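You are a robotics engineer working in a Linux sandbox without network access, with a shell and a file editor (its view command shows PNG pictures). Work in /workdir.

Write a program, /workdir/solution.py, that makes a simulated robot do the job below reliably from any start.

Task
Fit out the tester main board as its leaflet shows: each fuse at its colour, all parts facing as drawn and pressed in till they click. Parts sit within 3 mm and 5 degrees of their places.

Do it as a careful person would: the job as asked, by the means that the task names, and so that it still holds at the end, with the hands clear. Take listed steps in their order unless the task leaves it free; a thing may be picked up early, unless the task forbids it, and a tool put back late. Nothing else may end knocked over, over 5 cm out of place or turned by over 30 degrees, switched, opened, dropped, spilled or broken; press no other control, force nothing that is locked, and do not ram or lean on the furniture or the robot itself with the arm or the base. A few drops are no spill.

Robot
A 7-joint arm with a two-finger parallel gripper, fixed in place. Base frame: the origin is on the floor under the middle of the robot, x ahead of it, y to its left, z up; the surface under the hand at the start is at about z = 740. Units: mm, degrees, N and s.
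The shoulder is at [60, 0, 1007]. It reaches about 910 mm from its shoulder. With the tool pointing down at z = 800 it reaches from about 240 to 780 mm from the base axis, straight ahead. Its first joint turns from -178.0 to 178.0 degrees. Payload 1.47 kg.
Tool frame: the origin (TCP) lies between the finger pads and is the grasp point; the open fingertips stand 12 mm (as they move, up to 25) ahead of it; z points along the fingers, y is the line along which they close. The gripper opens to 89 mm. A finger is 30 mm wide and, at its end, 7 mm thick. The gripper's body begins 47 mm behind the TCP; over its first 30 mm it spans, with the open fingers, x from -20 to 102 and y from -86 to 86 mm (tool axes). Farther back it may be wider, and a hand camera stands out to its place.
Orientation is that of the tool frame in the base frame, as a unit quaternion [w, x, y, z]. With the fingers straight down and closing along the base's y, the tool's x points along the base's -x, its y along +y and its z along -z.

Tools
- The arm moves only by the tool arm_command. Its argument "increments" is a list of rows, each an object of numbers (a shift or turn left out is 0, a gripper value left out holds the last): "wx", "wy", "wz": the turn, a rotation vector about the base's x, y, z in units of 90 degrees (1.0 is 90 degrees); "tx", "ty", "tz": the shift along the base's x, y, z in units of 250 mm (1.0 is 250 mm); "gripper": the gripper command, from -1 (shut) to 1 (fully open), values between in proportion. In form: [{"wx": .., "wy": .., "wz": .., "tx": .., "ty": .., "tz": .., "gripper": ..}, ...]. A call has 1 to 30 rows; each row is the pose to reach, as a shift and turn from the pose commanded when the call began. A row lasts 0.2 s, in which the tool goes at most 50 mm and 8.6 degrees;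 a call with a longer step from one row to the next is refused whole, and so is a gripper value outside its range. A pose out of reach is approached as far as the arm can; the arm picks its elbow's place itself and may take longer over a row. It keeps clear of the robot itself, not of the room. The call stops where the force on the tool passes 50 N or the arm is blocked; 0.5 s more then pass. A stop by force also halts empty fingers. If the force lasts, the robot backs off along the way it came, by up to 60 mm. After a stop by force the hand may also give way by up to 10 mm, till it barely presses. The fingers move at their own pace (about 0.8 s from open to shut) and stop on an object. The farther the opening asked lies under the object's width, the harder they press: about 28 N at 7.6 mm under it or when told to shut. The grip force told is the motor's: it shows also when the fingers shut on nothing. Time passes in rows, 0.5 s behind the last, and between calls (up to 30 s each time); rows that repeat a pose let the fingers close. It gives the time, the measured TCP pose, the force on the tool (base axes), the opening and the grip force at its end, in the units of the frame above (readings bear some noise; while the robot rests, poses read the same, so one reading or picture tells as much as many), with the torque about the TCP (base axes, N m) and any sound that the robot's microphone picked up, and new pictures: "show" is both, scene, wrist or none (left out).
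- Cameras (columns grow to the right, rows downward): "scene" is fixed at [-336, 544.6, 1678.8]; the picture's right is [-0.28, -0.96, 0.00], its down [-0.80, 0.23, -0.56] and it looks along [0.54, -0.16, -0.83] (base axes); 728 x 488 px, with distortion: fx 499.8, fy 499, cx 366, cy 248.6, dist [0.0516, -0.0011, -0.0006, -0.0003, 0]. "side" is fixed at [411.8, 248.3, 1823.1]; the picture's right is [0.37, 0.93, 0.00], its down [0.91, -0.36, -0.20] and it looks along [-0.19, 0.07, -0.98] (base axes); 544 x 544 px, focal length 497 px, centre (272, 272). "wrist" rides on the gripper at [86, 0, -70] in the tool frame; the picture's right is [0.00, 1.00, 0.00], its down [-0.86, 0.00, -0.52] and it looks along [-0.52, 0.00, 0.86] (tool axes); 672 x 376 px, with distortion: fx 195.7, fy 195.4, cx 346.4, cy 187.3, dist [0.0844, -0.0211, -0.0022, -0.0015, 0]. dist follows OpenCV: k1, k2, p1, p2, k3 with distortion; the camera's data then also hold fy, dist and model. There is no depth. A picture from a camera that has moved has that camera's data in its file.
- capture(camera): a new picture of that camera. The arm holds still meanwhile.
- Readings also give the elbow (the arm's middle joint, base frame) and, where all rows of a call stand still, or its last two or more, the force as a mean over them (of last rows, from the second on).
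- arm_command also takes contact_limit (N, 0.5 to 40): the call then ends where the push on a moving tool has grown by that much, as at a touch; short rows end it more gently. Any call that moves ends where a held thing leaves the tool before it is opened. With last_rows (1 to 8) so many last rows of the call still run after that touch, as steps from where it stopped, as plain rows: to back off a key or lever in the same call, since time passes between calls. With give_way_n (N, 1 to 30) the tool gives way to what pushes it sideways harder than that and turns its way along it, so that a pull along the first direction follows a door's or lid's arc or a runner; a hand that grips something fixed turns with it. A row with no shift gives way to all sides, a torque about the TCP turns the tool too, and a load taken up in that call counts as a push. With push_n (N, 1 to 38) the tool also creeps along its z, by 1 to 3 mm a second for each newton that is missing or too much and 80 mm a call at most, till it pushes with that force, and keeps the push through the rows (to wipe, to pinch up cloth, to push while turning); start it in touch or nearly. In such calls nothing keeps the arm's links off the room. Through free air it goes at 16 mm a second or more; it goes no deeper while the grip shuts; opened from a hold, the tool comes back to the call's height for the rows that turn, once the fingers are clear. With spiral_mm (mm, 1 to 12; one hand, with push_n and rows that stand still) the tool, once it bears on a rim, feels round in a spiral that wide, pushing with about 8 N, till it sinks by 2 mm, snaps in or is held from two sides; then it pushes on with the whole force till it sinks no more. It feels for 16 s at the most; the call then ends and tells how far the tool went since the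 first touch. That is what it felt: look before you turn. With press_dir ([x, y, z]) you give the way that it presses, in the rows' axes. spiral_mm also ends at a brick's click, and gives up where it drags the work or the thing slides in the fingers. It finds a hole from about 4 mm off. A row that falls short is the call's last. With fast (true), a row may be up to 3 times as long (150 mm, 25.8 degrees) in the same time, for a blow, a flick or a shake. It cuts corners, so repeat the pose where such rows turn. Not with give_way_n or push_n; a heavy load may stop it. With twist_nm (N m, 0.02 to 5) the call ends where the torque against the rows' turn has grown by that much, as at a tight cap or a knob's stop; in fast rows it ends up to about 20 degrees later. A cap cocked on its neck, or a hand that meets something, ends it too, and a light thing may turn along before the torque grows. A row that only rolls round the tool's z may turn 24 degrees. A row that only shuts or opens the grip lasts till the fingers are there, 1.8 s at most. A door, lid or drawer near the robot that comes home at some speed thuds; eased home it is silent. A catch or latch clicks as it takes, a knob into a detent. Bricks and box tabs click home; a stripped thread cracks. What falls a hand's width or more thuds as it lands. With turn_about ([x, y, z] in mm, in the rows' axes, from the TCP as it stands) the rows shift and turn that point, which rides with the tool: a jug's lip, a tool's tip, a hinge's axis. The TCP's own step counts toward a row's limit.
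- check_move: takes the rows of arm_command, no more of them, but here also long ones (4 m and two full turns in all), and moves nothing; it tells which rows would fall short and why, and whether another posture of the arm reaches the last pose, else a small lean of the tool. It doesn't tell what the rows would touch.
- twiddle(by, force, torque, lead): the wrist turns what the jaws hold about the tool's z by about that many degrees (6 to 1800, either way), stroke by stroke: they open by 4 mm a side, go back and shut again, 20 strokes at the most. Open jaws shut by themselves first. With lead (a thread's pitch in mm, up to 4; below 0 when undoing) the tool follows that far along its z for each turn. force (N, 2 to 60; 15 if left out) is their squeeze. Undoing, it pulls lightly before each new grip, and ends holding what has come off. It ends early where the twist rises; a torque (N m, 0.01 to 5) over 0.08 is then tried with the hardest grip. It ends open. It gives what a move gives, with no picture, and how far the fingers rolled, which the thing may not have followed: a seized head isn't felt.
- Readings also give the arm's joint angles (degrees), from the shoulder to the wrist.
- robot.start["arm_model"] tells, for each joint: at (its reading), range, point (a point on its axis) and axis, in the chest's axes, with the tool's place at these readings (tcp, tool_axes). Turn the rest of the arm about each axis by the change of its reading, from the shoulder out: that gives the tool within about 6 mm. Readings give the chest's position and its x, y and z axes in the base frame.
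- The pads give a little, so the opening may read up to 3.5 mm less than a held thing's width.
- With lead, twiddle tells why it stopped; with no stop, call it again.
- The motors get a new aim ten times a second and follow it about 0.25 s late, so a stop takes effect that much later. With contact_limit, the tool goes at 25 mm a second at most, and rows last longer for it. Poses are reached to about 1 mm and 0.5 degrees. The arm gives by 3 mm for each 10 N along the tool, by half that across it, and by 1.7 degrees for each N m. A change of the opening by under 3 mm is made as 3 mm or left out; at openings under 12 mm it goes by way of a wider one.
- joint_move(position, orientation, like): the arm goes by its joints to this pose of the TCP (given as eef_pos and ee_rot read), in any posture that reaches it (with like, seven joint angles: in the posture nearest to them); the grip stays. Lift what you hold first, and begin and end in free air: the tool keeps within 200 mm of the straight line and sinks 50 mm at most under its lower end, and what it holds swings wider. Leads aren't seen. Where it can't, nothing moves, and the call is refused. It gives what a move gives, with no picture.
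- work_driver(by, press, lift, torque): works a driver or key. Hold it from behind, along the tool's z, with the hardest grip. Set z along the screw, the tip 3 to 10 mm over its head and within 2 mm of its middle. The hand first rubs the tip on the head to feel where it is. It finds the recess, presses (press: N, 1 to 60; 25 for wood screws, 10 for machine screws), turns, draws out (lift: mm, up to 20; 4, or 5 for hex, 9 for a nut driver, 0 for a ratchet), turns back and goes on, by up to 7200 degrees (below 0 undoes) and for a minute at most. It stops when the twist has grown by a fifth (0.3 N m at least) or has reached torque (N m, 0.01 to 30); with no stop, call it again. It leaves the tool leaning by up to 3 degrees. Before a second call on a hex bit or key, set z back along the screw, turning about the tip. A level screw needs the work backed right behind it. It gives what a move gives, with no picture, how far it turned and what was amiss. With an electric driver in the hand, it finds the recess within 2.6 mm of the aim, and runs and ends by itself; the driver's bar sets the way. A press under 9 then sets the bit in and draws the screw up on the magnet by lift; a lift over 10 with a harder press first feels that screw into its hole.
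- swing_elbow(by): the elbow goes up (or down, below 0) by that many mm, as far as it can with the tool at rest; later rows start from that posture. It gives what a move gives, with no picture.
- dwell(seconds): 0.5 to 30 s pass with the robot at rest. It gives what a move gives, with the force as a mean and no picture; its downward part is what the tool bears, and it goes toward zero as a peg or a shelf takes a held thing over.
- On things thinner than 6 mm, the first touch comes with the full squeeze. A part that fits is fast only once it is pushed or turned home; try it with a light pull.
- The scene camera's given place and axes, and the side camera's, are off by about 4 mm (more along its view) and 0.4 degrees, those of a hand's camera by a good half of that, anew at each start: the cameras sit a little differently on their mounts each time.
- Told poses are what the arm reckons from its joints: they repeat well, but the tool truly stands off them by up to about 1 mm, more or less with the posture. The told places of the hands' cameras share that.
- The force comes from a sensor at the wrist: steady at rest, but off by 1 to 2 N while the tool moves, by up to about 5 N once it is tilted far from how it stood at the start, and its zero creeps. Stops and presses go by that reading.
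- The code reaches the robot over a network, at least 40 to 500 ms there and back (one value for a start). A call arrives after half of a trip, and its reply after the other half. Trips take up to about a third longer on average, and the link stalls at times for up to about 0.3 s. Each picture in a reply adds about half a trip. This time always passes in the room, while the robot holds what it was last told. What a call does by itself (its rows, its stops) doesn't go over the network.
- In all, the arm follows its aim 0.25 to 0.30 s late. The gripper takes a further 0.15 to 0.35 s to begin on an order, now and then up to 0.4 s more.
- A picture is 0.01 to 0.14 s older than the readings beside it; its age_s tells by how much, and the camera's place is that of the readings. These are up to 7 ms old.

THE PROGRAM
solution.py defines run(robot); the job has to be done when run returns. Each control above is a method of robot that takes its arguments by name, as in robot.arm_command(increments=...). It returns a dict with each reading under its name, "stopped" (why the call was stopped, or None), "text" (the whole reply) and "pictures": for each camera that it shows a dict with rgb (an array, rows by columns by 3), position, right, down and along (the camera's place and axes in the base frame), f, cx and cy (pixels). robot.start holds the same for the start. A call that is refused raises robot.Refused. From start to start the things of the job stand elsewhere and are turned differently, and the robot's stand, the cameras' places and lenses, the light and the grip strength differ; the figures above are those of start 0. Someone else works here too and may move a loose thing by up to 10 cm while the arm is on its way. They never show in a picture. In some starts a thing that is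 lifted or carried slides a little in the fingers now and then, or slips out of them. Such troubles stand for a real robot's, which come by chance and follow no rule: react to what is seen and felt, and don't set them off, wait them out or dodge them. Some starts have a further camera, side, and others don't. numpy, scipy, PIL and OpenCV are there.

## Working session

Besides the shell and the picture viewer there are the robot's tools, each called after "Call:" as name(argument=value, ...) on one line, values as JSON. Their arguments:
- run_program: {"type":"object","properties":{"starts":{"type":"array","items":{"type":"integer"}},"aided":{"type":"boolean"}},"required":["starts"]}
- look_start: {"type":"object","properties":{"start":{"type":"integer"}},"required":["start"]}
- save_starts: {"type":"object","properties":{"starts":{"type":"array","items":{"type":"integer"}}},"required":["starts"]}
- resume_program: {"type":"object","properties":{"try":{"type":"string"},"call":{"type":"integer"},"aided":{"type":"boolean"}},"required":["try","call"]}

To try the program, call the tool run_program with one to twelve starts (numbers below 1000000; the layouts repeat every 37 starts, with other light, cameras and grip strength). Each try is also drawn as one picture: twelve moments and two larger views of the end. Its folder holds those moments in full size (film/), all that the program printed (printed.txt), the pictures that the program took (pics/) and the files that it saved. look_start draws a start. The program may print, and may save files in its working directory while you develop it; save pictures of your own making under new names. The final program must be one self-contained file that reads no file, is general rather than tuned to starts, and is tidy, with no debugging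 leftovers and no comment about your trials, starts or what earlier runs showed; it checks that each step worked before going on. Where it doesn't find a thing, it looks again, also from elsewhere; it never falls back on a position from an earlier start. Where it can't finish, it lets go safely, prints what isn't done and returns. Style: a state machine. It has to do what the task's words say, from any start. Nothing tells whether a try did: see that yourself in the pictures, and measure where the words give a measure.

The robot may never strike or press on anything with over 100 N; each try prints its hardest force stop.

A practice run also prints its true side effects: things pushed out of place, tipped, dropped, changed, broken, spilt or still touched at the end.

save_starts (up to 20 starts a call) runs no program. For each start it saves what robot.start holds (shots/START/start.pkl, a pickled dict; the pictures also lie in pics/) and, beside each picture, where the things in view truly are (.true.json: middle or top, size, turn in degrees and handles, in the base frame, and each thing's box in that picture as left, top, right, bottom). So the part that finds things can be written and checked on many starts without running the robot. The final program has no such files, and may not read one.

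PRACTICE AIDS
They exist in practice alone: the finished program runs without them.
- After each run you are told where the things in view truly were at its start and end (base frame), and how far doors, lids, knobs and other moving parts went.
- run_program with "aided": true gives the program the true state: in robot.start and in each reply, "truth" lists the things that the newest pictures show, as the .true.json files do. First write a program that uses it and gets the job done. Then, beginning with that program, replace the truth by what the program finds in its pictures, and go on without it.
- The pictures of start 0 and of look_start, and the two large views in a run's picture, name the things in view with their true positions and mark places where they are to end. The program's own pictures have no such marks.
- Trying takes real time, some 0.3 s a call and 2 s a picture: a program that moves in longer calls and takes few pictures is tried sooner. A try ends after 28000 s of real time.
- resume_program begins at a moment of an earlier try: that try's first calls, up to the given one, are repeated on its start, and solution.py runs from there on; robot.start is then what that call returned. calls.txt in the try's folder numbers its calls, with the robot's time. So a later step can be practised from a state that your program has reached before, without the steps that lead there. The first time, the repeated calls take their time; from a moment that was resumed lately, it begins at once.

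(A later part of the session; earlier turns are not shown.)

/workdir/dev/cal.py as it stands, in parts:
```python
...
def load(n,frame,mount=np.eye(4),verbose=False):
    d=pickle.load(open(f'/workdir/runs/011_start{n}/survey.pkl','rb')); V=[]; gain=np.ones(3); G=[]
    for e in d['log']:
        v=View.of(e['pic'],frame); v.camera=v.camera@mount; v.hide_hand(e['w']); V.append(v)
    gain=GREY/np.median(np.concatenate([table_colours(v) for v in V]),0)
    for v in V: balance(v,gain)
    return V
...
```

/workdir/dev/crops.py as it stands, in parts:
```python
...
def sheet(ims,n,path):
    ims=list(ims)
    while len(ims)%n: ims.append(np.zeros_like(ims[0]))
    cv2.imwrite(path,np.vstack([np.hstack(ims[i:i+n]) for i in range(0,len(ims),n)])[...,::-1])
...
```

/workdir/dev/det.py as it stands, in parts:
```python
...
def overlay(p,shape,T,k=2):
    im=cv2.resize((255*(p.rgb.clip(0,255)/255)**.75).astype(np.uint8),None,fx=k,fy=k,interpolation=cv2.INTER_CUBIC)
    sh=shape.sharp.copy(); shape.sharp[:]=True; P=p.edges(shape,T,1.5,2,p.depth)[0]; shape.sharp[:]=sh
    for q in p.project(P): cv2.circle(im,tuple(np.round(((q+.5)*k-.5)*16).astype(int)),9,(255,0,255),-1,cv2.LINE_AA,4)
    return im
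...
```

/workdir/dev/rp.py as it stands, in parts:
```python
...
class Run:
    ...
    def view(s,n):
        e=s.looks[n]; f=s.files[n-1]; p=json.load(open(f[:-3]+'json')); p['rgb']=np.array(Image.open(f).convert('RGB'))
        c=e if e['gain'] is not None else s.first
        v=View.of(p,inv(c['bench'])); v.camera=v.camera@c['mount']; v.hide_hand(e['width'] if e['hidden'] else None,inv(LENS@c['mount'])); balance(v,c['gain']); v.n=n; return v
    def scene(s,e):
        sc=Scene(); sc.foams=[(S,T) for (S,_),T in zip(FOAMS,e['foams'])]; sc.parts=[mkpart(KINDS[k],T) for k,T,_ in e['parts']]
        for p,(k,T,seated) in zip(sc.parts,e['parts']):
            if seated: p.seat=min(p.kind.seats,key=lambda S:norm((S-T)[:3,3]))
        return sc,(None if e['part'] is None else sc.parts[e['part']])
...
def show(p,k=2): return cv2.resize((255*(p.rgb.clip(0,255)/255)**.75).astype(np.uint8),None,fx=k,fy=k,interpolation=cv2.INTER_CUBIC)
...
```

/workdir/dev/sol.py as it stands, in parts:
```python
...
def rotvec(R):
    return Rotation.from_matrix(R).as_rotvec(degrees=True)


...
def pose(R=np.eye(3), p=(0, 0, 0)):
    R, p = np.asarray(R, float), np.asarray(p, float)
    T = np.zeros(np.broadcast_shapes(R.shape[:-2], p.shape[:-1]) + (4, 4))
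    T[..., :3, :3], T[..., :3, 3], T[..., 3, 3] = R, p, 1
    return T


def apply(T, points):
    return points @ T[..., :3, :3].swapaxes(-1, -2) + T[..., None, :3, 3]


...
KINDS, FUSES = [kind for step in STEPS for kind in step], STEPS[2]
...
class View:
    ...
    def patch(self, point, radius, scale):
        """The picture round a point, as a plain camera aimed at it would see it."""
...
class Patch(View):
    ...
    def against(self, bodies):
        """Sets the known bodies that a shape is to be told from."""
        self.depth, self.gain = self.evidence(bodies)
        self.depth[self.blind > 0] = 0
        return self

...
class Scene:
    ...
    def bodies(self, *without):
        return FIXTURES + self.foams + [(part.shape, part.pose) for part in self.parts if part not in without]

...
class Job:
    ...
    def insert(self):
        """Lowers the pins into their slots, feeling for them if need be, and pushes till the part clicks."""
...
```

```bash
cd /workdir; cat src/34_parts.py; sed -n 290,300p src/40_arm.py; sed -n 1,58p src/50_plan.py
```

```text
# ---------------------------------------------------------------- finding the parts

FACES = turn([0 * X, 90 * X, -90 * X, 180 * X, 90 * Y, -90 * Y])
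QUARTER_TURNS = (about(Z, np.arange(4) * 90)[:, None] @ FACES).reshape(-1, 3, 3)


class Fit:
    """A pose of a shape and how well it explains some pictures.

    `colours` and `edges` tell how well each match; `lead` is its score's lead over other ways to lie.
    """

    def __init__(self, shape, patches, T, moves, reaches=(3, 2, 2)):
        self.pose, self.edges = align_edges(shape, patches, T, moves, reaches)
        (evidence,), (self.area,) = evidence_for(shape, patches, self.pose[None], 1.2)
        self.colours = evidence / (self.area + 50)
        self.score, self.lead = evidence + 2.5 * self.edges * shape.typical_area, 0

    @property
    def quality(self):
        return self.colours + 2.5 * self.edges


def evidence_for(shape, patches, poses, step):
    """The evidence for poses, less a penalty for reaching into the fixtures, and the area shown."""
    score, area = np.sum([patch.match(shape, poses, step) for patch in patches], axis=0) / len(patches)
    under = TABLE - 1 - shape.lowest(poses)
    inside = -2 - ground().gap(poses, shape.core, Relief.TIGHT)
    return score - 60 * np.maximum(np.maximum(under, inside), 0), area


def improve(shape, patches, poses, moves, step=2.5, rounds=6):
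    return climb(lambda tries: evidence_for(shape, patches, tries, step)[0], poses, moves, shape.middle, rounds)


def distinct(poses, scores, count, angle):
    """The best poses that differ from one another."""
    chosen = []
    for i in np.argsort(-scores)[:600]:
        if len(chosen) < count and np.all((angle_between(poses[chosen], poses[i]) > angle)
                                          | (norm(poses[chosen, :3, 3] - poses[i, :3, 3], axis=1) > 9)):
            chosen.append(i)
    return poses[chosen]


def at_rest(shape, T):
    """The nearest pose in which the shape rests on a level top, and the moves that keep it so."""
    downs = shape.rests @ T[:3, :3].T
    T = nudged(T, np.r_[0, 0, 0, rotvec(swing(downs[downs[:, 2].argmin()], -Z))], shape.middle)
    gap = shape.lowest(T) - TABLE
    return (lifted(T, -gap), SLIDE) if gap < 5 else (T, LEVEL)


def judge(kind, patches, poses, trust=0):
    """The best fit near some poses: as they are, turned back to front, or laid to rest.

    Fits that face as the first pose does have their score raised by `trust`.
    """
    shape, first = kind.shape, poses[0]
    if not kind.reversible:
        poses = np.concatenate([poses, poses @ HALF_TURN])
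    poses = distinct(*improve(shape, patches, poses, 1.3 * FREE), 4, 15)
    fits = [Fit(shape, patches, T, FREE) for T in poses]
    for T, moves in [at_rest(shape, fit.pose) for fit in fits]:
        fits.append(Fit(shape, patches, improve(shape, patches, T[None], moves)[0][0], moves))
        fits[-1].score *= 1.03
    for fit in fits:
        fit.score += trust * (kind.turned(fit.pose, first) < 60)
    best = max(fits, key=lambda fit: fit.score)
    best.lead = best.score - max([0] + [fit.score for fit in fits if kind.turned(fit.pose, best.pose) > 30])
    return best


def search(kind, patches, point):
    """The best fit of a kind of part near a point, however it may lie; None if nothing comes close."""
    shape, rng = kind.shape, np.random.default_rng(1)
    body = shape.corners[0].mean(0)
    level = (about(Z, np.arange(0, 360, 12))[:, None] @ FACES).reshape(-1, 3, 3)
    R = np.concatenate([np.tile(level, (6, 1, 1)), Rotation.random(2000, random_state=1).as_matrix()])
    poses = pose(R, point + rng.normal(size=(len(R), 3)) * 3.5 - R @ body)
    poses = distinct(poses, evidence_for(shape, patches[:4], poses, 4.5)[0], 40, 25)
    poses, scores = improve(shape, patches[:4], poses, 4 * FREE, 4.5, 7)
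    if scores.max() < 200:
        return None
    rolled = poses[scores.argmax()] @ pose(QUARTER_TURNS, shape.middle - QUARTER_TURNS @ shape.middle)
    poses = np.concatenate([distinct(poses, scores, 8, 25), rolled])
    return judge(kind, patches, distinct(*improve(shape, patches, poses, 2.5 * FREE, 3.5), 4, 25))


def fit_in_hand(kind, view, bodies, expected, tool):
    """The fit of a held part where it is expected, unless it is clearly back to front or has slid.

    One view tells little along its line of sight, so the part is not moved that way without need.
    """
    shape, (x, y, z) = kind.shape, tool[:3, :3].T
    middle = apply(expected, shape.middle[None])[0]
    patches = [view.patch(middle, 42, 2).against(bodies)]
    across = np.c_[[np.cross(y, unit(middle - view.eye)), 0.2 * y], np.zeros((2, 3))]
    along_pads = np.c_[[x, 0.2 * y, z, 0 * y], np.outer((0, 0, 0, 3), y)]
    still, reversed_fit = (Fit(shape, patches, T, across) for T in (expected, expected @ HALF_TURN))
    seeds = distinct(*improve(shape, patches, np.array([expected] * 4), 3 * along_pads, 2.5, 8), 2, 8)
    rivals = [Fit(shape, patches, T, along_pads) for T in seeds] + [reversed_fit]
    return max([still] + [fit for fit in rivals if fit.score > still.score + (0.3 if fit is reversed_fit else 0.7) * shape.typical_area], key=lambda fit: fit.score)


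class Part:
    """A part on the bench: where it lies, the views taken since it got there, its seat once it is in."""

    def __init__(self, kind, fit, views):
        self.kind, self.shape, self.fit, self.pose, self.views = kind, kind.shape, fit, fit.pose, list(views)
        self.seat, self.moves, self.failed_grasps, self.examined, self.pressed = None, 0, [], False, False

    @property
    def doubtful(self):
        return not self.examined and (self.fit.lead < 250 or self.fit.quality < 1.3 * self.kind.believable)

    @property
    def middle(self):
        return apply(self.pose, self.shape.middle[None])[0]


class Scene:
    """What is known to stand on the bench."""

    def __init__(self):
        self.foams, self.parts, self.gone = [(shape, pose(p=place)) for shape, place in FOAMS], [], []

    def bodies(self, *without):
        return FIXTURES + self.foams + [(part.shape, part.pose) for part in self.parts if part not in without]

    def loose(self):
        return [part for part in self.parts if part.seat is None]

    def free_seats(self, kind):
        return [seat for seat in kind.seats if not any(part.seat is seat for part in self.parts)]

    def open_seats(self, part):
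        """The free seats for a part on which no other part lies."""
        others = Relief([(other.shape, other.pose) for other in self.loose() if other is not part])
        return [seat for seat in self.free_seats(part.kind) if others.gap(seat, part.shape.skin(4.5)[0], Relief.SNUG) > 0]

    def missing(self, kind):
        return len(kind.seats) - sum(part.kind is kind for part in self.parts)

    def wedged(self, part):
        """Whether a part is a fuse that sticks in a foam with a blade beside the foam's pockets."""
        for (shape, T), pockets in zip(self.foams, POCKETS):
            ends = apply(inv(T) @ part.pose, BLADE_ENDS)
            in_foam = ((ends > shape.bounds[0]) & (ends < shape.bounds[1] + Z)).all(1)
            in_pocket = (abs(ends[:, None, :2] - pockets[:, :2]) < pockets[:, 2:] / 2 + 2.5).all(2).any(1)
            if part.kind in FUSES and part.pose[2, 2] > 0.85 and (in_foam & ~in_pocket).sum() > 1:
                return True
        return False

    def seat_under(self, part):
        """The free seat in which a part stands, if any."""
        for seat in self.free_seats(part.kind):
            if norm((part.pose - seat)[:3, 3] * (2, 2, 1)) < 6.5 and part.kind.turned(part.pose, seat) < 12:
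                return seat

    def drop(self, part):
        """Forgets where a part is."""
        self.parts.remove(part)
        self.gone.append(part)

    def recall(self, part):
        """Gives a part that has been found anew the history of the nearest one of its kind that was lost."""
        lost = [old for old in self.gone if old.kind is part.kind]
        if lost:
            old = min(lost, key=lambda old: norm(old.middle - part.middle))
            part.moves, part.failed_grasps, part.pressed = old.moves, old.failed_grasps, old.pressed
            self.gone.remove(old)

    def patches(self, views, point, without=None):
        """Cut-outs round a point from the nearest views that show it, each from another side."""
        chosen = []
        for view in nearest_views(views, point, 12):
            if len(chosen) < 6 and all(unit(view.eye - point) @ unit(other.eye - point) < 0.99 for other in chosen):
                chosen.append(view)
        return [view.patch(point, 42, 1.5).against(self.bodies(without)) for view in chosen]

    def refit(self, part):
        patches = self.patches(part.views, part.middle, part)
        if patches:
            part.fit = judge(part.kind, patches, part.pose[None], 300 * (part.moves > 0))
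            part.pose = part.fit.pose

    def votes(self, views, points, paints):
        """How far the views agree that each point has each paint, where nothing known has it."""
        total, count = np.zeros((len(points), len(paints))), np.ones((len(points), 1))
        for view in views:
            spot, shown = view.spots(points)
            if shown.any():
                depth, gain = view.evidence(self.bodies(), paints)
                gain = cv2.GaussianBlur(np.maximum(gain, 0), (0, 0), 2).reshape(gain.shape)
                shown &= view.local(points)[:, 2] < depth[spot]
                weight = (shown * (200 / norm(points - view.eye, axis=1)) ** 2)[:, None]
                total, count = total + weight * np.sqrt(gain[spot] / 3), count + weight
        return total / count

    def wanted(self, kind):
        """Whether parts of a kind are missing, not counting those that fit badly."""
        sure = [part for part in self.parts if part.kind is kind and part.fit.quality > 1.4 * kind.believable]
        return self.missing(kind) > 0 or len(sure) < len(kind.seats)

    def discover(self, views, low=(-400, -195), high=(405, 215)):
        """Adds the missing parts that the views show between two corners of the bench."""
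        kinds, known = [kind for kind in KINDS if self.missing(kind) > 0], len(self.parts)
        paints = sorted({kind.paint for kind in KINDS})
        points = grid(np.arange(low[0], high[0], 5), np.arange(low[1], high[1], 5), np.arange(TABLE + 4, 46, 5))
        votes, searches = self.votes(views, points, paints), 0
        surroundings = Relief([(SURROUNDINGS, np.eye(4))])
        while searches < 50:
            votes[:, [not any(self.wanted(kind) for kind in kinds if kind.paint == paint) for paint in paints]] = 0
            i, j = np.unravel_index(votes.argmax(), votes.shape)
            if votes[i, j] < 0.27:
                break
            likely = [kind for kind in kinds if votes[i, paints.index(kind.paint)] > 0.6 * votes[i, j]]
            votes[norm(points - points[i], axis=1) < 16, j] = 0
            patches = self.patches(views, points[i])
            if not patches or np.median([patch.central(paints[j]) for patch in patches]) < 0.5:
                continue
            searches += 1
            fits = [(search(kind, patches, points[i]), kind) for kind in likely]
            fit, kind = max(fits, key=lambda found: found[0].score if found[0] else 0)
            if fit and fit.quality > kind.believable:
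                part = Part(kind, fit, views)
                if surroundings.gap(pose(p=part.middle * (1, 1, 0)), TABLE * Z[None], Relief.TIGHT) >= 0:
                    self.parts.append(part)
                near = abs(apply(inv(fit.pose), points) - kind.shape.middle) - kind.shape.size / 2
                votes[near.max(1) < 4] = 0
                votes[near.max(1) < 14, j] *= 0.6
        for part in self.parts[known:]:
            self.refit(part)
        for part in sorted(self.parts[known:], key=lambda part: part.fit.quality):
            if self.missing(part.kind) < 0 or part.fit.quality < part.kind.believable:
                self.parts.remove(part)
        for part in self.parts[known:]:
            self.recall(part)

    def start_over(self, views):
        """Finds the foams anew, and all loose parts but those that show where they were put."""
        self.foams = [(shape, slide_to_fit(views, shape, T, 14)) for shape, T in self.foams]
        for part in self.loose():
            if not (part.moves and self.shows(part, views)):
                self.drop(part)
        self.discover(views)

    def revise(self, views, point):
        """Refits or drops the loose things near a point, and finds those that have come there."""
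        for i, (shape, T) in enumerate(self.foams):
            if len(views) > 1 and (abs(apply(inv(T), point[None])) < shape.size / 2)[0, :2].all():
                self.foams[i] = shape, slide_to_fit(views, shape, T, 7)
        for part in self.loose():
            if norm((part.middle - point)[:2]) < 60 and len(self.patches(views, part.middle, part)) > 1:
                part.views = views + [view for view in part.views if self.shows(part, views)]
                self.refit(part)
                if part.fit.quality < 1.3 * part.kind.believable:
                    self.drop(part)
        known = len(self.parts)
        self.discover(views, np.maximum(point[:2] - 130, (-400, -195)), np.minimum(point[:2] + 130, (405, 215)))
        for part in self.parts[known:] + [part for part in self.parts if norm((part.middle - point)[:2]) < 30]:
            part.examined = norm((part.middle - point)[:2]) < 60

    def shows(self, part, views):
        """Whether some views show a part just where it is thought to be."""
        patches = self.patches(views, part.middle, part)
        fit = patches and Fit(part.shape, patches, part.pose, FREE)
        return bool(fit) and fit.quality > 1.2 * part.kind.believable and norm((fit.pose - part.pose)[:3, 3]) < 2

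    def confirm(self, part, view):
        """Whether one view shows a part about where it is thought to be; if so, corrects its place."""
        patches = self.patches([view], part.middle, part)
        if not patches:
            return False
        slid = improve(part.shape, patches, part.pose[None], 2 * SLIDE)[0][0]
        fits = [Fit(part.shape, patches, T, SLIDE) for T in (part.pose, slid)]
        fit = fits[int(fits[1].score > 1.1 * fits[0].score)]
        if fit.quality > part.kind.believable:
            part.pose, part.views = fit.pose, part.views + [view]
        return fit.quality > part.kind.believable

    def put(self, part, T):
        """Notes that a part has been moved; it then comes first in the list."""
        part.pose, part.views, part.failed_grasps, part.examined, part.pressed = T, [], [], True, False
        self.parts.insert(0, self.parts.pop(self.parts.index(part)))

    def in_seat(self, part, views):
        """Whether some views show a part right down in its seat and facing as it should."""
        patches = self.patches(views, part.middle, part)
        if not patches:
            return True
        fit, *rivals = (Fit(part.shape, patches, T, FREE) for T in (part.pose, part.pose @ HALF_TURN, lifted(part.pose, 4)))
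        best = max([fit] + [rival for rival in rivals if rival.score > 1.1 * fit.score], key=lambda fit: fit.score)
        return (best.quality > 0.6 * part.kind.believable and norm((best.pose - part.seat)[:3, 3]) < 2.6
                and part.kind.turned(best.pose, part.seat) < 8)
        cost = np.where(strain < 4, strain, np.inf) + (abs(q - self.joints).max(2) / 110) ** 2 + np.reshape(costs, (-1, 1))
        for _ in range(3):
            best = np.unravel_index(cost.argmin(), cost.shape)
            if cost[best] < np.inf and self.travel(tools[best[0]], q[best], relief):
                return True
            cost[abs(q - q[best]).max(2) < 25] = np.inf
        return False


# ---------------------------------------------------------------- planning

GRASP = np.dtype([("pose", float, (4, 4)), ("attitude", int), ("span", int), ("width", float),
                  ("hold", float), ("opening", int), ("score", float)])


@lru_cache(None)
def grasps_of(shape):
    """Ways to hold a shape by two opposite sides.

    Each has the tool's pose in the shape's frame, a number for its attitude, the shape's greatest
    span between the fingers, the width gripped, and the side of a square as large as the contact.
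    """
    found = []
    for axis in range(3):
        cells = grid(*[[0] if a == axis else np.arange(shape.bounds[0, a] + 0.4, shape.bounds[1, a], 1.5) for a in range(3)])
        inside = np.delete((cells[:, None] > shape.low - 0.4) & (cells[:, None] < shape.high + 0.4), axis, 2).all(2)
        cells, inside = cells[inside.any(1)], inside[inside.any(1)]
        top, bottom = np.where(inside, shape.high[:, axis], -99).max(1), np.where(inside, shape.low[:, axis], 99).min(1)
        for angle in np.arange(0, 360, 7.5):
            across = np.eye(3)[axis]
            along = about(across, angle) @ np.roll(across, 1)
            side = np.cross(across, along)
            u, v = cells @ side, cells @ along
            offset, tip = grid(np.arange(-18, 19, 3.0), np.r_[5:16:0.75, 16:31:1.5]).T
            middle, tip = offset + u[cells[:, 2] >= 0].mean(), tip + v.min()
            margin = np.minimum(15.5 - abs(u - middle[:, None]), tip[:, None] - v)
            high, low = np.where(margin > -1.5, top, -99).max(1), np.where(margin > -1.5, bottom, 99).min(1)
            snug = np.exp(np.minimum((top - bottom) - (high - low)[:, None], 0) / 2)
            hold = 1.5 * np.sqrt((snug * np.clip(margin / 1.5 + 0.2, 0, 1) * (cells[:, 2] >= 0)).sum(1))
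            places = (np.outer(middle, side) + np.outer(tip - finger_tip(np.clip(high - low, 0, 88)), along)
                      + np.outer(high + low, across) / 2)
            for sign in (1, -1):
                rows = np.zeros(len(hold), GRASP)
                rows["pose"] = pose(np.transpose([sign * side, sign * across, along]), places)
                rows["attitude"], rows["span"], rows["width"], rows["hold"] = len(found), round(shape.size[axis]), high - low, hold
                rows["score"] = 5 * np.minimum(hold / 18, 1) ** 0.5 - abs(offset) / 25 - (tip - v.min()) / 60 - (0, 0.7, 2)[axis]
                found.append(rows[hold > 4.5])
    return np.concatenate(found)


def room(relief, tools, spans, openings):
    """A score for the room that the hand has at each pose; minus infinity where it does not fit."""
    scores = np.full(len(tools), -np.inf)
    upright = (tools[:, 2, 2] < -0.34) & (abs(tools[:, 2, 1]) < 0.75)
    for width, opening in set(zip(spans[upright], openings[upright])):
        fingers, body = finger_points(width, opening), body_points(opening)
        each = np.flatnonzero(upright & (spans == width) & (openings == opening))
        tight = relief.gap(tools[each], fingers, Relief.TIGHT)
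        slanted = np.flatnonzero(abs(tools[each, 2, 1]) > 0.08)
        for back in (8, 16, 25):
            on_the_way = relief.gap(backed(tools[each[slanted]], back), fingers, Relief.TIGHT)
            tight[slanted] = np.minimum(tight[slanted], on_the_way)
        each, tight = each[tight > 0], tight[tight > 0]
        clearance = relief.gap(tools[each], body, Relief.ROOMY)
        each, tight, clearance = (values[clearance > 4] for values in (each, tight, clearance))
```

```bash
cd /workdir; ls runs/027_start7/pics | head -40 | tr '\n' ' '; cat src/22_models.py; ls shots
```

```text
000_scene.json 000_scene.png 000_side.json 000_side.png 000_wrist.json 000_wrist.png 003_wrist.json 003_wrist.png 006_wrist.json 006_wrist.png 008_wrist.json 008_wrist.png 010_wrist.json 010_wrist.png 012_wrist.json 012_wrist.png 015_wrist.json 015_wrist.png 017_wrist.json 017_wrist.png 019_wrist.json 019_wrist.png 022_wrist.json 022_wrist.png 024_wrist.json 024_wrist.png 026_wrist.json 026_wrist.png 029_wrist.json 029_wrist.png 031_wrist.json 031_wrist.png 033_wrist.json 033_wrist.png 036_wrist.json 036_wrist.png 038_wrist.json 038_wrist.png 041_wrist.json 041_wrist.png 
# ---------------------------------------------------------------- the bench and its parts

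TABLE, FOAM_TOP = -14.0, 6.0
HALF_TURN, DOWNWARD = pose(about(Z, 180)), np.diag([-1, 1, -1])
COLUMNS = (-108, -52, 4, 60)
MODULE_ROW, RELAY_ROW, FUSE_ROW, TERMINAL_ROW, LABEL_ROW = 58, 19, -20, -58.2, -36.8
MODULE_SEAT, RELAY_SEAT, FUSE_SEAT, TERMINAL_SEAT = 8.5, 10.75, 14.7, 10.7
CONTROLLER_SEAT = (113, 8.6, 8.6)
FUSE_COLOURS = ("green", "red", "yellow", "orange")


def socket(paint, x, y, size, top, slots):
    """A socket with dark slots, which are given as (x, y, width, depth) from its middle."""
    return [box(paint, span(x, size[0]), span(y, size[1]), (0, top))] + [
        box("black", span(x + dx, width), span(y + dy, depth), (top, top + 0.05), paint == "white")
        for dx, dy, width, depth in slots]


def board_shape():
    boxes = [box("laminate", span(0, 279), span(0, 167.4), (-1.6, 0)),
             box("metal", span(0, 284), span(0, 174), (TABLE, -10), False),
             box("metal", span(0, 322), span(0, 20), (TABLE, -10), False)]
    for x, colour in zip(COLUMNS, FUSE_COLOURS):
        boxes += socket("black", x, MODULE_ROW, (30, 24), MODULE_SEAT, [])
        boxes += socket("white", x, RELAY_ROW, (30.4, 24.4), RELAY_SEAT, [(0, -6, 20, 2), (0, 6, 12, 2)])
        boxes += socket("black", x, FUSE_ROW, (32, 12), FUSE_SEAT, [])
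        boxes += socket("green", x, TERMINAL_ROW - 0.8, (33, 12.4), TERMINAL_SEAT - 0.7, [(0, 0, 28, 7)])
        boxes += [box("white", span(x, 34.8), span(LABEL_ROW, 14.8), (0, 0.05)),
                  box(colour, span(x, 32), span(LABEL_ROW, 12), (0, 0.1), False)]
    x, y, top = CONTROLLER_SEAT
    return Shape(*boxes, *socket("black", x, y + 1.2, (26, 48), top, []))


BOARD = board_shape()
BENCH = Shape(box("table", (-900, 400), (-185, 260), (TABLE - 20, TABLE)))
LEAFLET = Shape(box("anything", span(0, 420), (0, 1), (-5, 297)))
LEAFLET_POSE = pose(about(X, -29.8), (0, 109.5, TABLE + 5))
FOAMS = ((Shape(box("pink", span(0, 116), span(0, 239), (TABLE, FOAM_TOP))), (-255, -23.5, 0)),
         (Shape(box("pink", span(0, 116), span(0, 183), (TABLE, FOAM_TOP))), (255, 4.5, 0)))
POCKETS = (  # in each foam, as (x, y, width, depth)
    np.array([(x, *rest) for x in (-32, 32) for rest in ((101.3, 21, 15), (51.4, 21, 15), (8.5, 25, 2), (-28.6, 25, 2))]
             + [(0, -88.6, 20, 40)]),
    np.array([(x, *rest) for x in (-32, 32) for rest in ((73.3, 22, 18), (23.3, 22, 18), (-24.6, 28, 7), (-71.4, 28, 7))]))
FIXTURES = [(BENCH, np.eye(4)), (BOARD, np.eye(4)), (LEAFLET, LEAFLET_POSE)]
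SURROUNDINGS = Shape(box("anything", (-560, 680), (260, 320), (TABLE, 900)),
                     box("anything", (412, 680), (-480, 260), (TABLE, -4)),
                     box("anything", (440, 680), (-480, 5), (TABLE, 35)),
                     box("anything", (-560, -400), (-135, 12), (TABLE, 0)),
                     box("anything", (-560, -460), (50, 260), (TABLE, 90)),
                     box("anything", (-460, -415), (140, 175), (TABLE, -5)))

MODULE = Shape(
    box("purple", span(0, 32), span(0, 23.7), (2.5, 4.1)),
    box("fins", span(0, 29.9), (-11.4, 2.7), (4.1, 7.3), False),
    *[box("fins", span(4.07 * (i - 3.5), 1.5), (-11.5, 2.8), (4.1, 21)) for i in range(8)],
    box("gaps", span(0, 28), (-11, 2.3), (7.3, 20.5), False),
    *[box("black", span(x, 6.2), span(7.3, 6.2), (4.1, 15), False) for x in (-8, 8)],
    *[box("metal", span(x, 5.4), span(7.3, 5.4), (15, 15.1), False) for x in (-8, 8)],
    *[box("black", span(0, width), span(y, 2.5), (0, 2.5), False) for y, width in ((-8, 21), (8, 13))],
    *[box("gold", span(0, width), span(y, 0.6), (-7, 0), False) for y, width in ((-8, 20), (8, 12))])
RELAY = Shape(
    box("blue", span(0, 27.4), span(0, 21.4), (4, 33.5)),
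    box("black", span(0, 27.8), span(0, 21.8), (0, 4)),
    box("lettering", span(0, 21.4), (1.7, 6.8), (33.5, 33.55), False),
    box("lettering", span(0, 21), (-5.2, -1.7), (33.5, 33.55), False),
    *[box("gold", span(x, 4.8), span(y, 1.2), (-8.1, 0))
      for x, y in ((-6.5, -6), (0, -6), (6.5, -6), (-3.25, 6), (3.25, 6))])
TERMINAL = Shape(
    box("green", span(0, 30.6), span(0, 14.4), (0, 19.6)),
    box("green", span(0, 27.2), span(0, 5), (-8.2, 0)),
    *[box("hole", span(7.6 * (i - 1.5), 4.8), (-7.25, -7.2), (6.7, 13.3)) for i in range(4)],
    *[box("screw", span(7.6 * (i - 1.5), 4), span(0.7, 4), (19.6, 19.65), False) for i in range(4)])
CONTROLLER = Shape(
    box("maroon", span(0, 25.5), span(0, 50.8), (2.5, 4.1)),
    box("metal", span(0, 23.7), (-10.2, 25.3), (4.1, 11.7)),
    box("white", span(0, 20), (-4.3, 19.7), (11.7, 11.75)),
    box("metal", span(0, 8.6), (-26, -18.7), (4.1, 6.9)),
    *[box("black", span(x, 2.5), span(0, 40), (0, 2.5), False) for x in (-9, 9)],
    *[box("gold", span(x, 0.6), span(0, length), (-7, 0), False) for x, length in ((-9, 29), (9, 39))])


BLADE_ENDS = grid((-11, -5, 5, 11), [0], [-12.6])


def fuse_shape(colour):
    return Shape(box(colour, span(0, 29), span(0, 6.5), (0, 18.3)),
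                 box(colour, span(0, 29), span(0, 8.6), (18.3, 21.3)),
                 *[box("metal", span(x, 8.2), span(0, 1), (-12.6, 0)) for x in (-8, 8)])


class Kind:
    """A sort of part: its shape, the poses that it is to end in, the least quality of a true fit."""

    def __init__(self, name, shape, seats, believable, reversible=False):
        self.name, self.shape, self.believable, self.reversible = name, shape, believable, reversible
        self.paint, self.seats = shape.paint[0], [pose(p=seat) for seat in seats]

    def turned(self, A, B):
        """The angle between two poses of such a part."""
        return min(angle_between(A, B), angle_between(A @ HALF_TURN, B) if self.reversible else 180)


STEPS = (
    [Kind("load module", MODULE, [(x, MODULE_ROW, MODULE_SEAT) for x in COLUMNS], 1.45)],
    [Kind("relay", RELAY, [(x, RELAY_ROW, RELAY_SEAT) for x in COLUMNS], 2.2)],
    [Kind(f"{colour} fuse", fuse_shape(colour), [(x, FUSE_ROW, FUSE_SEAT)], 2.0, True)
     for x, colour in zip(COLUMNS, FUSE_COLOURS)],
    [Kind("terminal block", TERMINAL, [(x, TERMINAL_ROW, TERMINAL_SEAT) for x in COLUMNS], 2.2)],
    [Kind("controller", CONTROLLER, [CONTROLLER_SEAT], 1.6)])
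KINDS, FUSES = [kind for step in STEPS for kind in step], STEPS[2]
0
1
10
11
12
13
14
15
16
17
18
19
2
20
21
22
23
24
25
26
3
4
5
6
7
8
9
```

View /workdir/runs/027_start7/film.png

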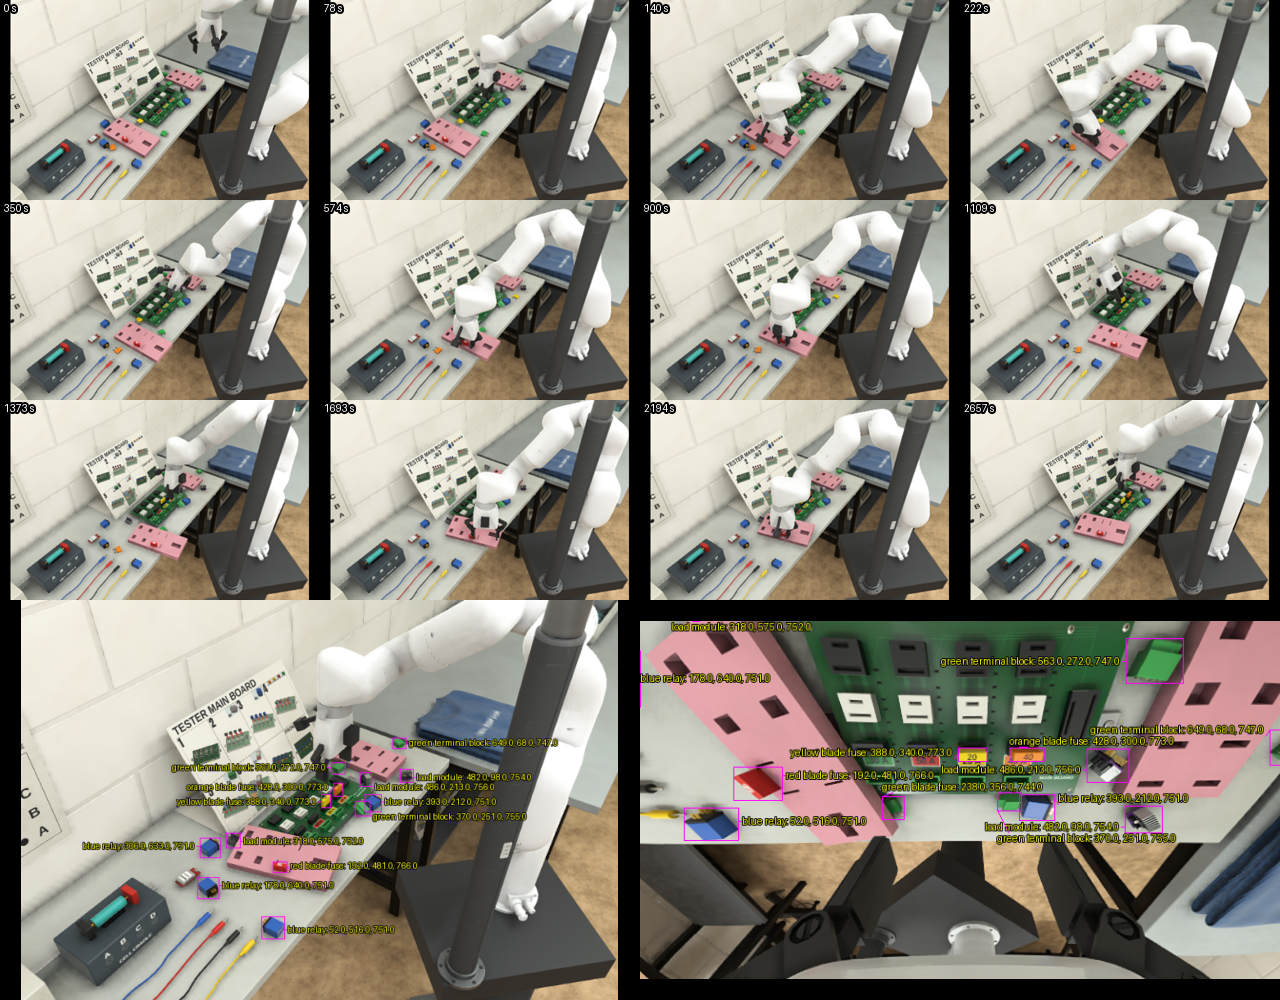

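```bash
cd /workdir/dev; export OMP_NUM_THREADS=1 OPENBLAS_NUM_THREADS=1; cat rp.py | head -60; cat fo.py; cat > /tmp/x.py <<'E'
import sys; sys.path.insert(0,'/workdir/dev')
from sol import *
import pickle
f=open('/workdir/runs/027_start7/events.pkl','rb'); E=[]
while True:
    try: E.append(pickle.load(f))
    except EOFError: break
last=None
for e in E:
    if e['tag'] in('revise','survey'):
        F=e['foams'][0]
        for k,T,s in e['parts']:
            if KINDS[k].name=='red fuse':
                L=inv(F)@T
                print(e['tag'],e['n'],'foam',F[:2,3].round(),rotvec(F[:3,:3])[2].round(1),'fuse',T[:3,3].round(1),'local',L[:3,3].round(1),np.degrees(np.arctan2(L[1,0],L[0,0])).round(1))
E
python3 /tmp/x.py | head -50
```

```text
from det import *
from PIL import Image
class Run:
    def __init__(s,d):
        s.d=sorted(glob.glob(f'/workdir/runs/{d}*'))[0]; s.E=[]; f=open(s.d+'/events.pkl','rb')
        while True:
            try: s.E.append(pickle.load(f))
            except Exception: break
        s.files=[f for f in sorted(glob.glob(s.d+'/pics/*_wrist.png'),key=lambda f:int(f.split('/')[-1].split('_')[0])) if not f.endswith('/000_wrist.png')]
        s.looks={e['n']:e for e in s.E if e['tag']=='look'}; s.first=next((e for e in s.E if e['tag']=='survey'),None)
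    def view(s,n):
        e=s.looks[n]; f=s.files[n-1]; p=json.load(open(f[:-3]+'json')); p['rgb']=np.array(Image.open(f).convert('RGB'))
        c=e if e['gain'] is not None else s.first
        v=View.of(p,inv(c['bench'])); v.camera=v.camera@c['mount']; v.hide_hand(e['width'] if e['hidden'] else None,inv(LENS@c['mount'])); balance(v,c['gain']); v.n=n; return v
    def scene(s,e):
        sc=Scene(); sc.foams=[(S,T) for (S,_),T in zip(FOAMS,e['foams'])]; sc.parts=[mkpart(KINDS[k],T) for k,T,_ in e['parts']]
        for p,(k,T,seated) in zip(sc.parts,e['parts']):
            if seated: p.seat=min(p.kind.seats,key=lambda S:norm((S-T)[:3,3]))
        return sc,(None if e['part'] is None else sc.parts[e['part']])
    def inhand(s,n):
        e=next(e for e in s.E if e['tag']=='inhand' and e['n']==n); sc,p=s.scene(e); v=s.view(n)
        return e,p,v,sc.bodies(p)+[(finger_shape(round(e['width'])),e['tool'])]
def show(p,k=2): return cv2.resize((255*(p.rgb.clip(0,255)/255)**.75).astype(np.uint8),None,fx=k,fy=k,interpolation=cv2.INTER_CUBIC)
if __name__=='__main__':
    r=Run(sys.argv[2]); ims=[]
    for n in map(int,sys.argv[3:]):
        if sys.argv[1]=='h':
            e,p,v,b=r.inhand(n); q=v.patch(apply(e['expected'],p.shape.middle[None])[0],32,3).against(b)
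            ims+=[show(q,1),overlay(q,p.shape,e['expected'],1),overlay(q,p.shape,e['fit'],1)]
        elif sys.argv[1]=='p':
            e=r.looks[n]; sc,p=r.scene(e); q=r.view(n).patch(p.middle,48,2).against(sc.bodies(p)); ims+=[show(q,1),overlay(q,p.shape,p.pose,1)]
        else: ims.append(show(r.view(n),1))
    sheet(ims,2 if sys.argv[1]=='f' else 6,'/tmp/a.png')
from rp import *
ims=[]
for name in sys.argv[1:]:
    r=Run(name); e=r.first; sc,_=r.scene(e); F=e['foams'][0]
    V=[r.view(n) for n in range(1,20)]
    for v in V: v.camera=inv(F)@v.camera
    xs,ys=np.arange(-65,65,0.4),np.arange(-125,125,0.4)
    acc=0;W=0
    for v in V:
        im=from_above(v,xs,ys,6); d=norm(grid(xs,ys,[6])-v.eye,axis=1).reshape(len(xs),len(ys)); w=(im.sum(2)>0)*(200/d)**14
        acc=acc+im*w[...,None]; W=W+w
    im=(255*((acc/(W[...,None]+1e-9)).clip(0,255)/255)**.75).astype(np.uint8).transpose(1,0,2)[::-1].copy()
    for p in sc.parts:
        T=inv(F)@p.pose
        if 'fuse' in p.kind.name and abs(T[0,3])<60 and abs(T[1,3])<125:
            print(name,p.kind.name,T[:3,3].round(1),rotvec(T[:3,:3]).round(0))
            for x in (-8,8):
                a,b=[apply(T,np.array([[x+s,0,0]]))[0] for s in (-4.1,4.1)]
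                f=lambda q:(int((q[0]+65)/0.4),int(len(ys)-(q[1]+125)/0.4))
                cv2.line(im,f(a),f(b),(0,255,255),2)
    ims.append(im)
Image.fromarray(np.hstack(ims)).save('/tmp/a.png')
survey 19 foam [-255.  -23.] 0.0 fuse [-298.5  -26.6    6.6] local [-43.7  -3.3   6.6] 96.2
revise 25 foam [-257.  -24.] -0.6 fuse [-300.7  -26.9    6.1] local [-43.8  -3.6   6.1] 95.8
revise 29 foam [-244.  -56.] -2.1 fuse [-288.3  -71.6    6.1] local [-43.6 -17.6   6.1] 96.3
revise 32 foam [-244.  -69.] -2.0 fuse [-288.3  -71.6    6.2] local [-43.8  -3.7   6.2] 96.5
revise 36 foam [-235.  -45.] -2.2 fuse [-278.1  -26.9    6.1] local [-43.6  16.8   6.1] 96.7
revise 39 foam [-234.  -26.] -2.2 fuse [-278.1  -27.     6.2] local [-43.8  -3.    6.2] 96.8
revise 45 foam [-246.  -51.] -0.5 fuse [-289.7  -85.1    6.1] local [-43.6 -34.6   6.1] -83.6
revise 48 foam [-246.  -82.] -0.5 fuse [-289.7  -85.1    6.2] local [-43.8  -3.1   6.2] -83.5
survey 67 foam [-246.  -83.] -0.5 fuse [-289.6  -85.6    6. ] local [-43.7  -3.4   6. ] 96.9
revise 73 foam [-246.  -82.] -0.0 fuse [-289.7  -85.3    6.1] local [-43.6  -3.2   6.1] 96.1
revise 77 foam [-219. -115.] 6.0 fuse [-261.7 -123.3    6.2] local [-43.3  -3.7   6.2] 96.2
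revise 80 foam [-219. -115.] 6.0 fuse [-261.5 -123.3    6. ] local [-43.1  -3.7   6. ] 96.2
revise 84 foam [-218. -110.] 4.9 fuse [-261.1 -118.1    5.7] local [-43.9  -4.1   5.7] 98.2
revise 88 foam [-224. -113.] 3.7 fuse [-267.4 -119.     6.2] local [-43.7  -3.1   6.2] 97.1
revise 92 foam [-222. -111.] 4.3 fuse [-267.3 -119.1    6.1] local [-46.   -4.2   6.1] 95.7
revise 97 foam [-216. -124.] 5.6 fuse [-258.6 -131.9    5.9] local [-43.5  -3.4   5.9] 97.1
revise 100 foam [-216. -124.] 5.6 fuse [-258.7 -132.     6. ] local [-43.7  -3.4   6. ] 96.9
revise 104 foam [-221. -101.] 5.5 fuse [-266.3  -84.7    6.2] local [-43.8  20.3   6.2] 96.4
revise 107 foam [-223.  -77.] 5.5 fuse [-266.2  -84.8    6. ] local [-43.7  -3.4   6. ] 96.4
survey 126 foam [-223.  -78.] 5.5 fuse [-266.3  -85.2    6.4] local [-43.8  -3.4   6.4] 96.2
revise 130 foam [-217.  -89.] 6.7 fuse [-260.4  -97.6    6.3] local [-43.7  -3.4   6.3] 96.7
revise 133 foam [-218.  -89.] 6.7 fuse [-260.6  -97.5    6.4] local [-43.7  -3.3   6.4] 96.9
revise 139 foam [-211. -114.] 9.6 fuse [-249.6 -146.6    6.2] local [-43.6 -25.8   6.2] -83.6
revise 142 foam [-207. -135.] 9.6 fuse [-249.5 -146.5    6.2] local [-43.6  -3.9   6.2] -83.7
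revise 146 foam [-207. -135.] 9.6 fuse [-249.5 -146.5    6.2] local [-43.6  -3.9   6.2] -83.7
revise 149 foam [-207. -135.] 9.6 fuse [-249.5 -146.5    6.2] local [-43.6  -3.9   6.2] -83.7
survey 168 foam [-207. -135.] 9.6 fuse [-249.9 -146.6    6. ] local [-44.   -3.9   6. ] 96.7
revise 176 foam [-207. -135.] 9.6 fuse [-249.9 -146.6    6. ] local [-44.   -3.9   6. ] 96.7
revise 179 foam [-207. -135.] 9.6 fuse [-249.9 -146.6    6. ] local [-44.   -3.9   6. ] 96.7
revise 183 foam [-207. -135.] 9.6 fuse [-249.9 -146.6    6. ] local [-44.   -3.9   6. ] 96.7
revise 186 foam [-207. -135.] 9.6 fuse [-249.9 -146.6    6. ] local [-44.   -3.9   6. ] 96.7
revise 194 foam [-207. -135.] 9.6 fuse [-249.9 -146.6    6. ] local [-44.   -3.9   6. ] 96.7
revise 197 foam [-207. -135.] 9.6 fuse [-249.9 -146.6    6. ] local [-44.   -3.9   6. ] 96.7
survey 216 foam [-207. -135.] 9.6 fuse [-249.5 -146.6    6.4] local [-43.7  -3.9   6.4] -83.8
revise 222 foam [-198. -131.] 11.4 fuse [-243.6 -146.2    7.1] local [-47.3  -5.9   7.1] -83.8
revise 227 foam [-193. -126.] 11.2 fuse [-236.2 -141.6    7.7] local [-45.6  -7.1   7.7] -83.3
revise 231 foam [-192. -126.] 13.9 fuse [-233.8 -139.5    6.7] local [-44.   -2.8   6.7] -83.5
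revise 235 foam [-192. -117.] 14.5 fuse [-233.1 -132.7    6.7] local [-44.1  -4.9   6.7] -83.4
revise 239 foam [-184. -116.] 15.5 fuse [-230.9 -127.9    7.7] local [-48.2   0.6   7.7] -84.8
revise 243 foam [-179. -105.] 15.5 fuse [-220.1 -118.7    7.6] local [-43.7  -2.1   7.6] -83.6
revise 247 foam [-173. -107.] 14.5 fuse [-220.2 -118.7    7.8] local [-48.4   0.2   7.8] -82.7
revise 250 foam [-175. -104.] 13.9 fuse [-220.3 -118.7    7.8] local [-47.1  -3.1   7.8] -82.0
revise 254 foam [-175. -103.] 16.0 fuse [-217.7 -114.2    7.7] local [-44.1   1.    7.7] -83.8
revise 258 foam [-174.  -92.] 15.0 fuse [-220.4 -106.3    7.8] local [-48.4  -1.8   7.8] -82.1
revise 262 foam [-176.  -88.] 15.5 fuse [-220.3 -106.3    7.8] local [-47.8  -6.2   7.8] -82.8
revise 267 foam [-175.  -85.] 17.0 fuse [-222.3 -101.7    8.2] local [-49.9  -1.8   8.2] -85.4
revise 271 foam [-177.  -83.] 16.6 fuse [-222.6  -98.2    8. ] local [-48.3  -1.4   8. ] -82.9
revise 275 foam [-179.  -75.] 17.6 fuse [-222.7  -98.1    7.9] local [-48.8  -9.1   7.9] -83.8
revise 279 foam [-178.  -79.] 17.4 fuse [-223.7  -95.7    7.9] local [-48.3  -2.4   7.9] -82.9
revise 283 foam [-178.  -76.] 16.5 fuse [-223.9  -92.6    8. ] local [-48.3  -2.9   8. ] -82.6
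```

```bash
cd /workdir/dev; export OMP_NUM_THREADS=1 OPENBLAS_NUM_THREADS=1; cat > /tmp/x.py <<'E'
import sys; sys.path.insert(0,'/workdir/dev')
from rp import *
r=Run('027_start7'); ims=[]
for n in (143,144,145,146,174,175):
    e=r.looks[n]; sc,p=r.scene(e); q=r.view(n).patch(p.middle,48,3).against(sc.bodies(p)); ims+=[show(q,1),overlay(q,p.shape,p.pose,1)]
    if n==143:
        print(p.pose.round(2)); c=apply(p.pose,p.shape.corners.reshape(-1,3)); print(c.min(0),c.max(0)); T=p.pose@e['grasp']['pose']; print(T.round(2))
sheet(ims,4,'/tmp/a.png')
E
python3 /tmp/x.py | head -50; grep -n "load module \[125" -A8 ../runs/027_start7/log.txt | cut -c1-200 | head -30
```

```text
[[ -1.    -0.01   0.   124.97]
 [ -0.     0.06   1.    88.73]
 [ -0.01   1.    -0.06  -1.02]
 [  0.     0.     0.     1.  ]]
[108.9   81.22 -13.93] [141.03 109.87  10.73]
[[  0.    -1.     0.01 124.81]
 [ -1.    -0.     0.07  90.79]
 [ -0.07  -0.01  -1.    27.86]
 [  0.     0.     0.     1.  ]]
189:[933s] PLAN load module [125,96,-1] up[-0.0,1.0,-0.1] x h5 +14 -4>-6 s-2.6 park[333,-131]up[0,1,0] cpu2 q 2.97 l 438
190-  confirm 143 True [-0.6,-0.4,-1.5] q [3.1,3.2] a 721
191-  TROUBLE the load module did not come up [125,90,37] w 32.00 stopped in row 3: the force on the tool changed by as much as was asked; the commanded pos [58,37,-27,101,24,43,156]
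192-  ease left 8.30 [0.1,-0,8.3] F [0.1,-0.2,-0.3] stopped in row 5: the force on the tool chang
193-  EXAMINE [125,95,-1.5] [144, 145, 146] cpu1 dropped []
194:    [0.3,0.8,-1,2.5,0.3,1.5] load module [125,96,-2.2] [-0,1,-0] q 2.63 l 662
195-  EXAMINE [333,-131,-2.1] [147, 148, 149] cpu0 dropped []
196-SURVEY 19 parts 17 cpu16 missing [] mount [1.7,-1.7,-1.2,-0.3,0.1,0.3]
197-[1030s] PLAN yellow fuse [160,-125,-11] up[0.0,-1.0,0.1] x h9 +14 -3>-3 s-2.6 park[330,-121]up[0,-1,0] cpu2
198-  confirm 169 True [0.1,1,-0.7] q [3.7,3.7] a 813
199-  inhand 170 [-0,0.4,-0,0,0,0] c 1.41 e 0.64 a 743 w 29.00 [3.2,3.2,3.4]
200-[1072s] PLAN yellow fuse [330,-125,-11] up[0.0,-1.0,0.1] x h6 +14 57>-30 s-2.6 IN 4 cpu2
201-  confirm 171 True [0,0.5,-0.7] q [3.7,3.7] a 822
202-  inhand 172 [-0,0,-0,0,0,0] c 1.14 e 0.66 a 814 w 29.00 [3.1,3.1,3.1]
--
204:[1115s] PLAN load module [125,96,-2] up[-0.0,1.0,-0.0] x h5 +14 1>1 s-2.7 park[336,-128]up[0,1,0] cpu2
205-  confirm 173 True [-0.1,0.7,0.2] q [3.1,3.1] a 715
206-  TROUBLE the load module did not come up [125,95,36] w 32.00 stopped in row 2: the force on the tool changed by as much as was asked; the commanded pos [58,42,-29,93,24,53,154]
207-  ease left 5.74 [0.6,0.4,5.7] F [0.2,-0.1,0.4] stopped in row 5: the force on the tool chang
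208-  EXAMINE [125,97,-2.2] [174, 175, 176] cpu1 dropped []
209-    [-0.3,-0.1,-0,0,0,-0.2] load module [124,97,-2.2] [0,1,-0] q 2.55 l 618
210-  EXAMINE [336,-128,-2.1] [177, 178, 179] cpu0 dropped []
211-[1160s] PLAN load module [124,97,-2] up[0.0,1.0,-0.0] x h5 +14 1>1 s-2.7 park[-179,53]up[0,1,0] cpu1
212-  confirm 180 True [-0.1,-0.2,-0.1] q [3.3,3.3] a 705
```

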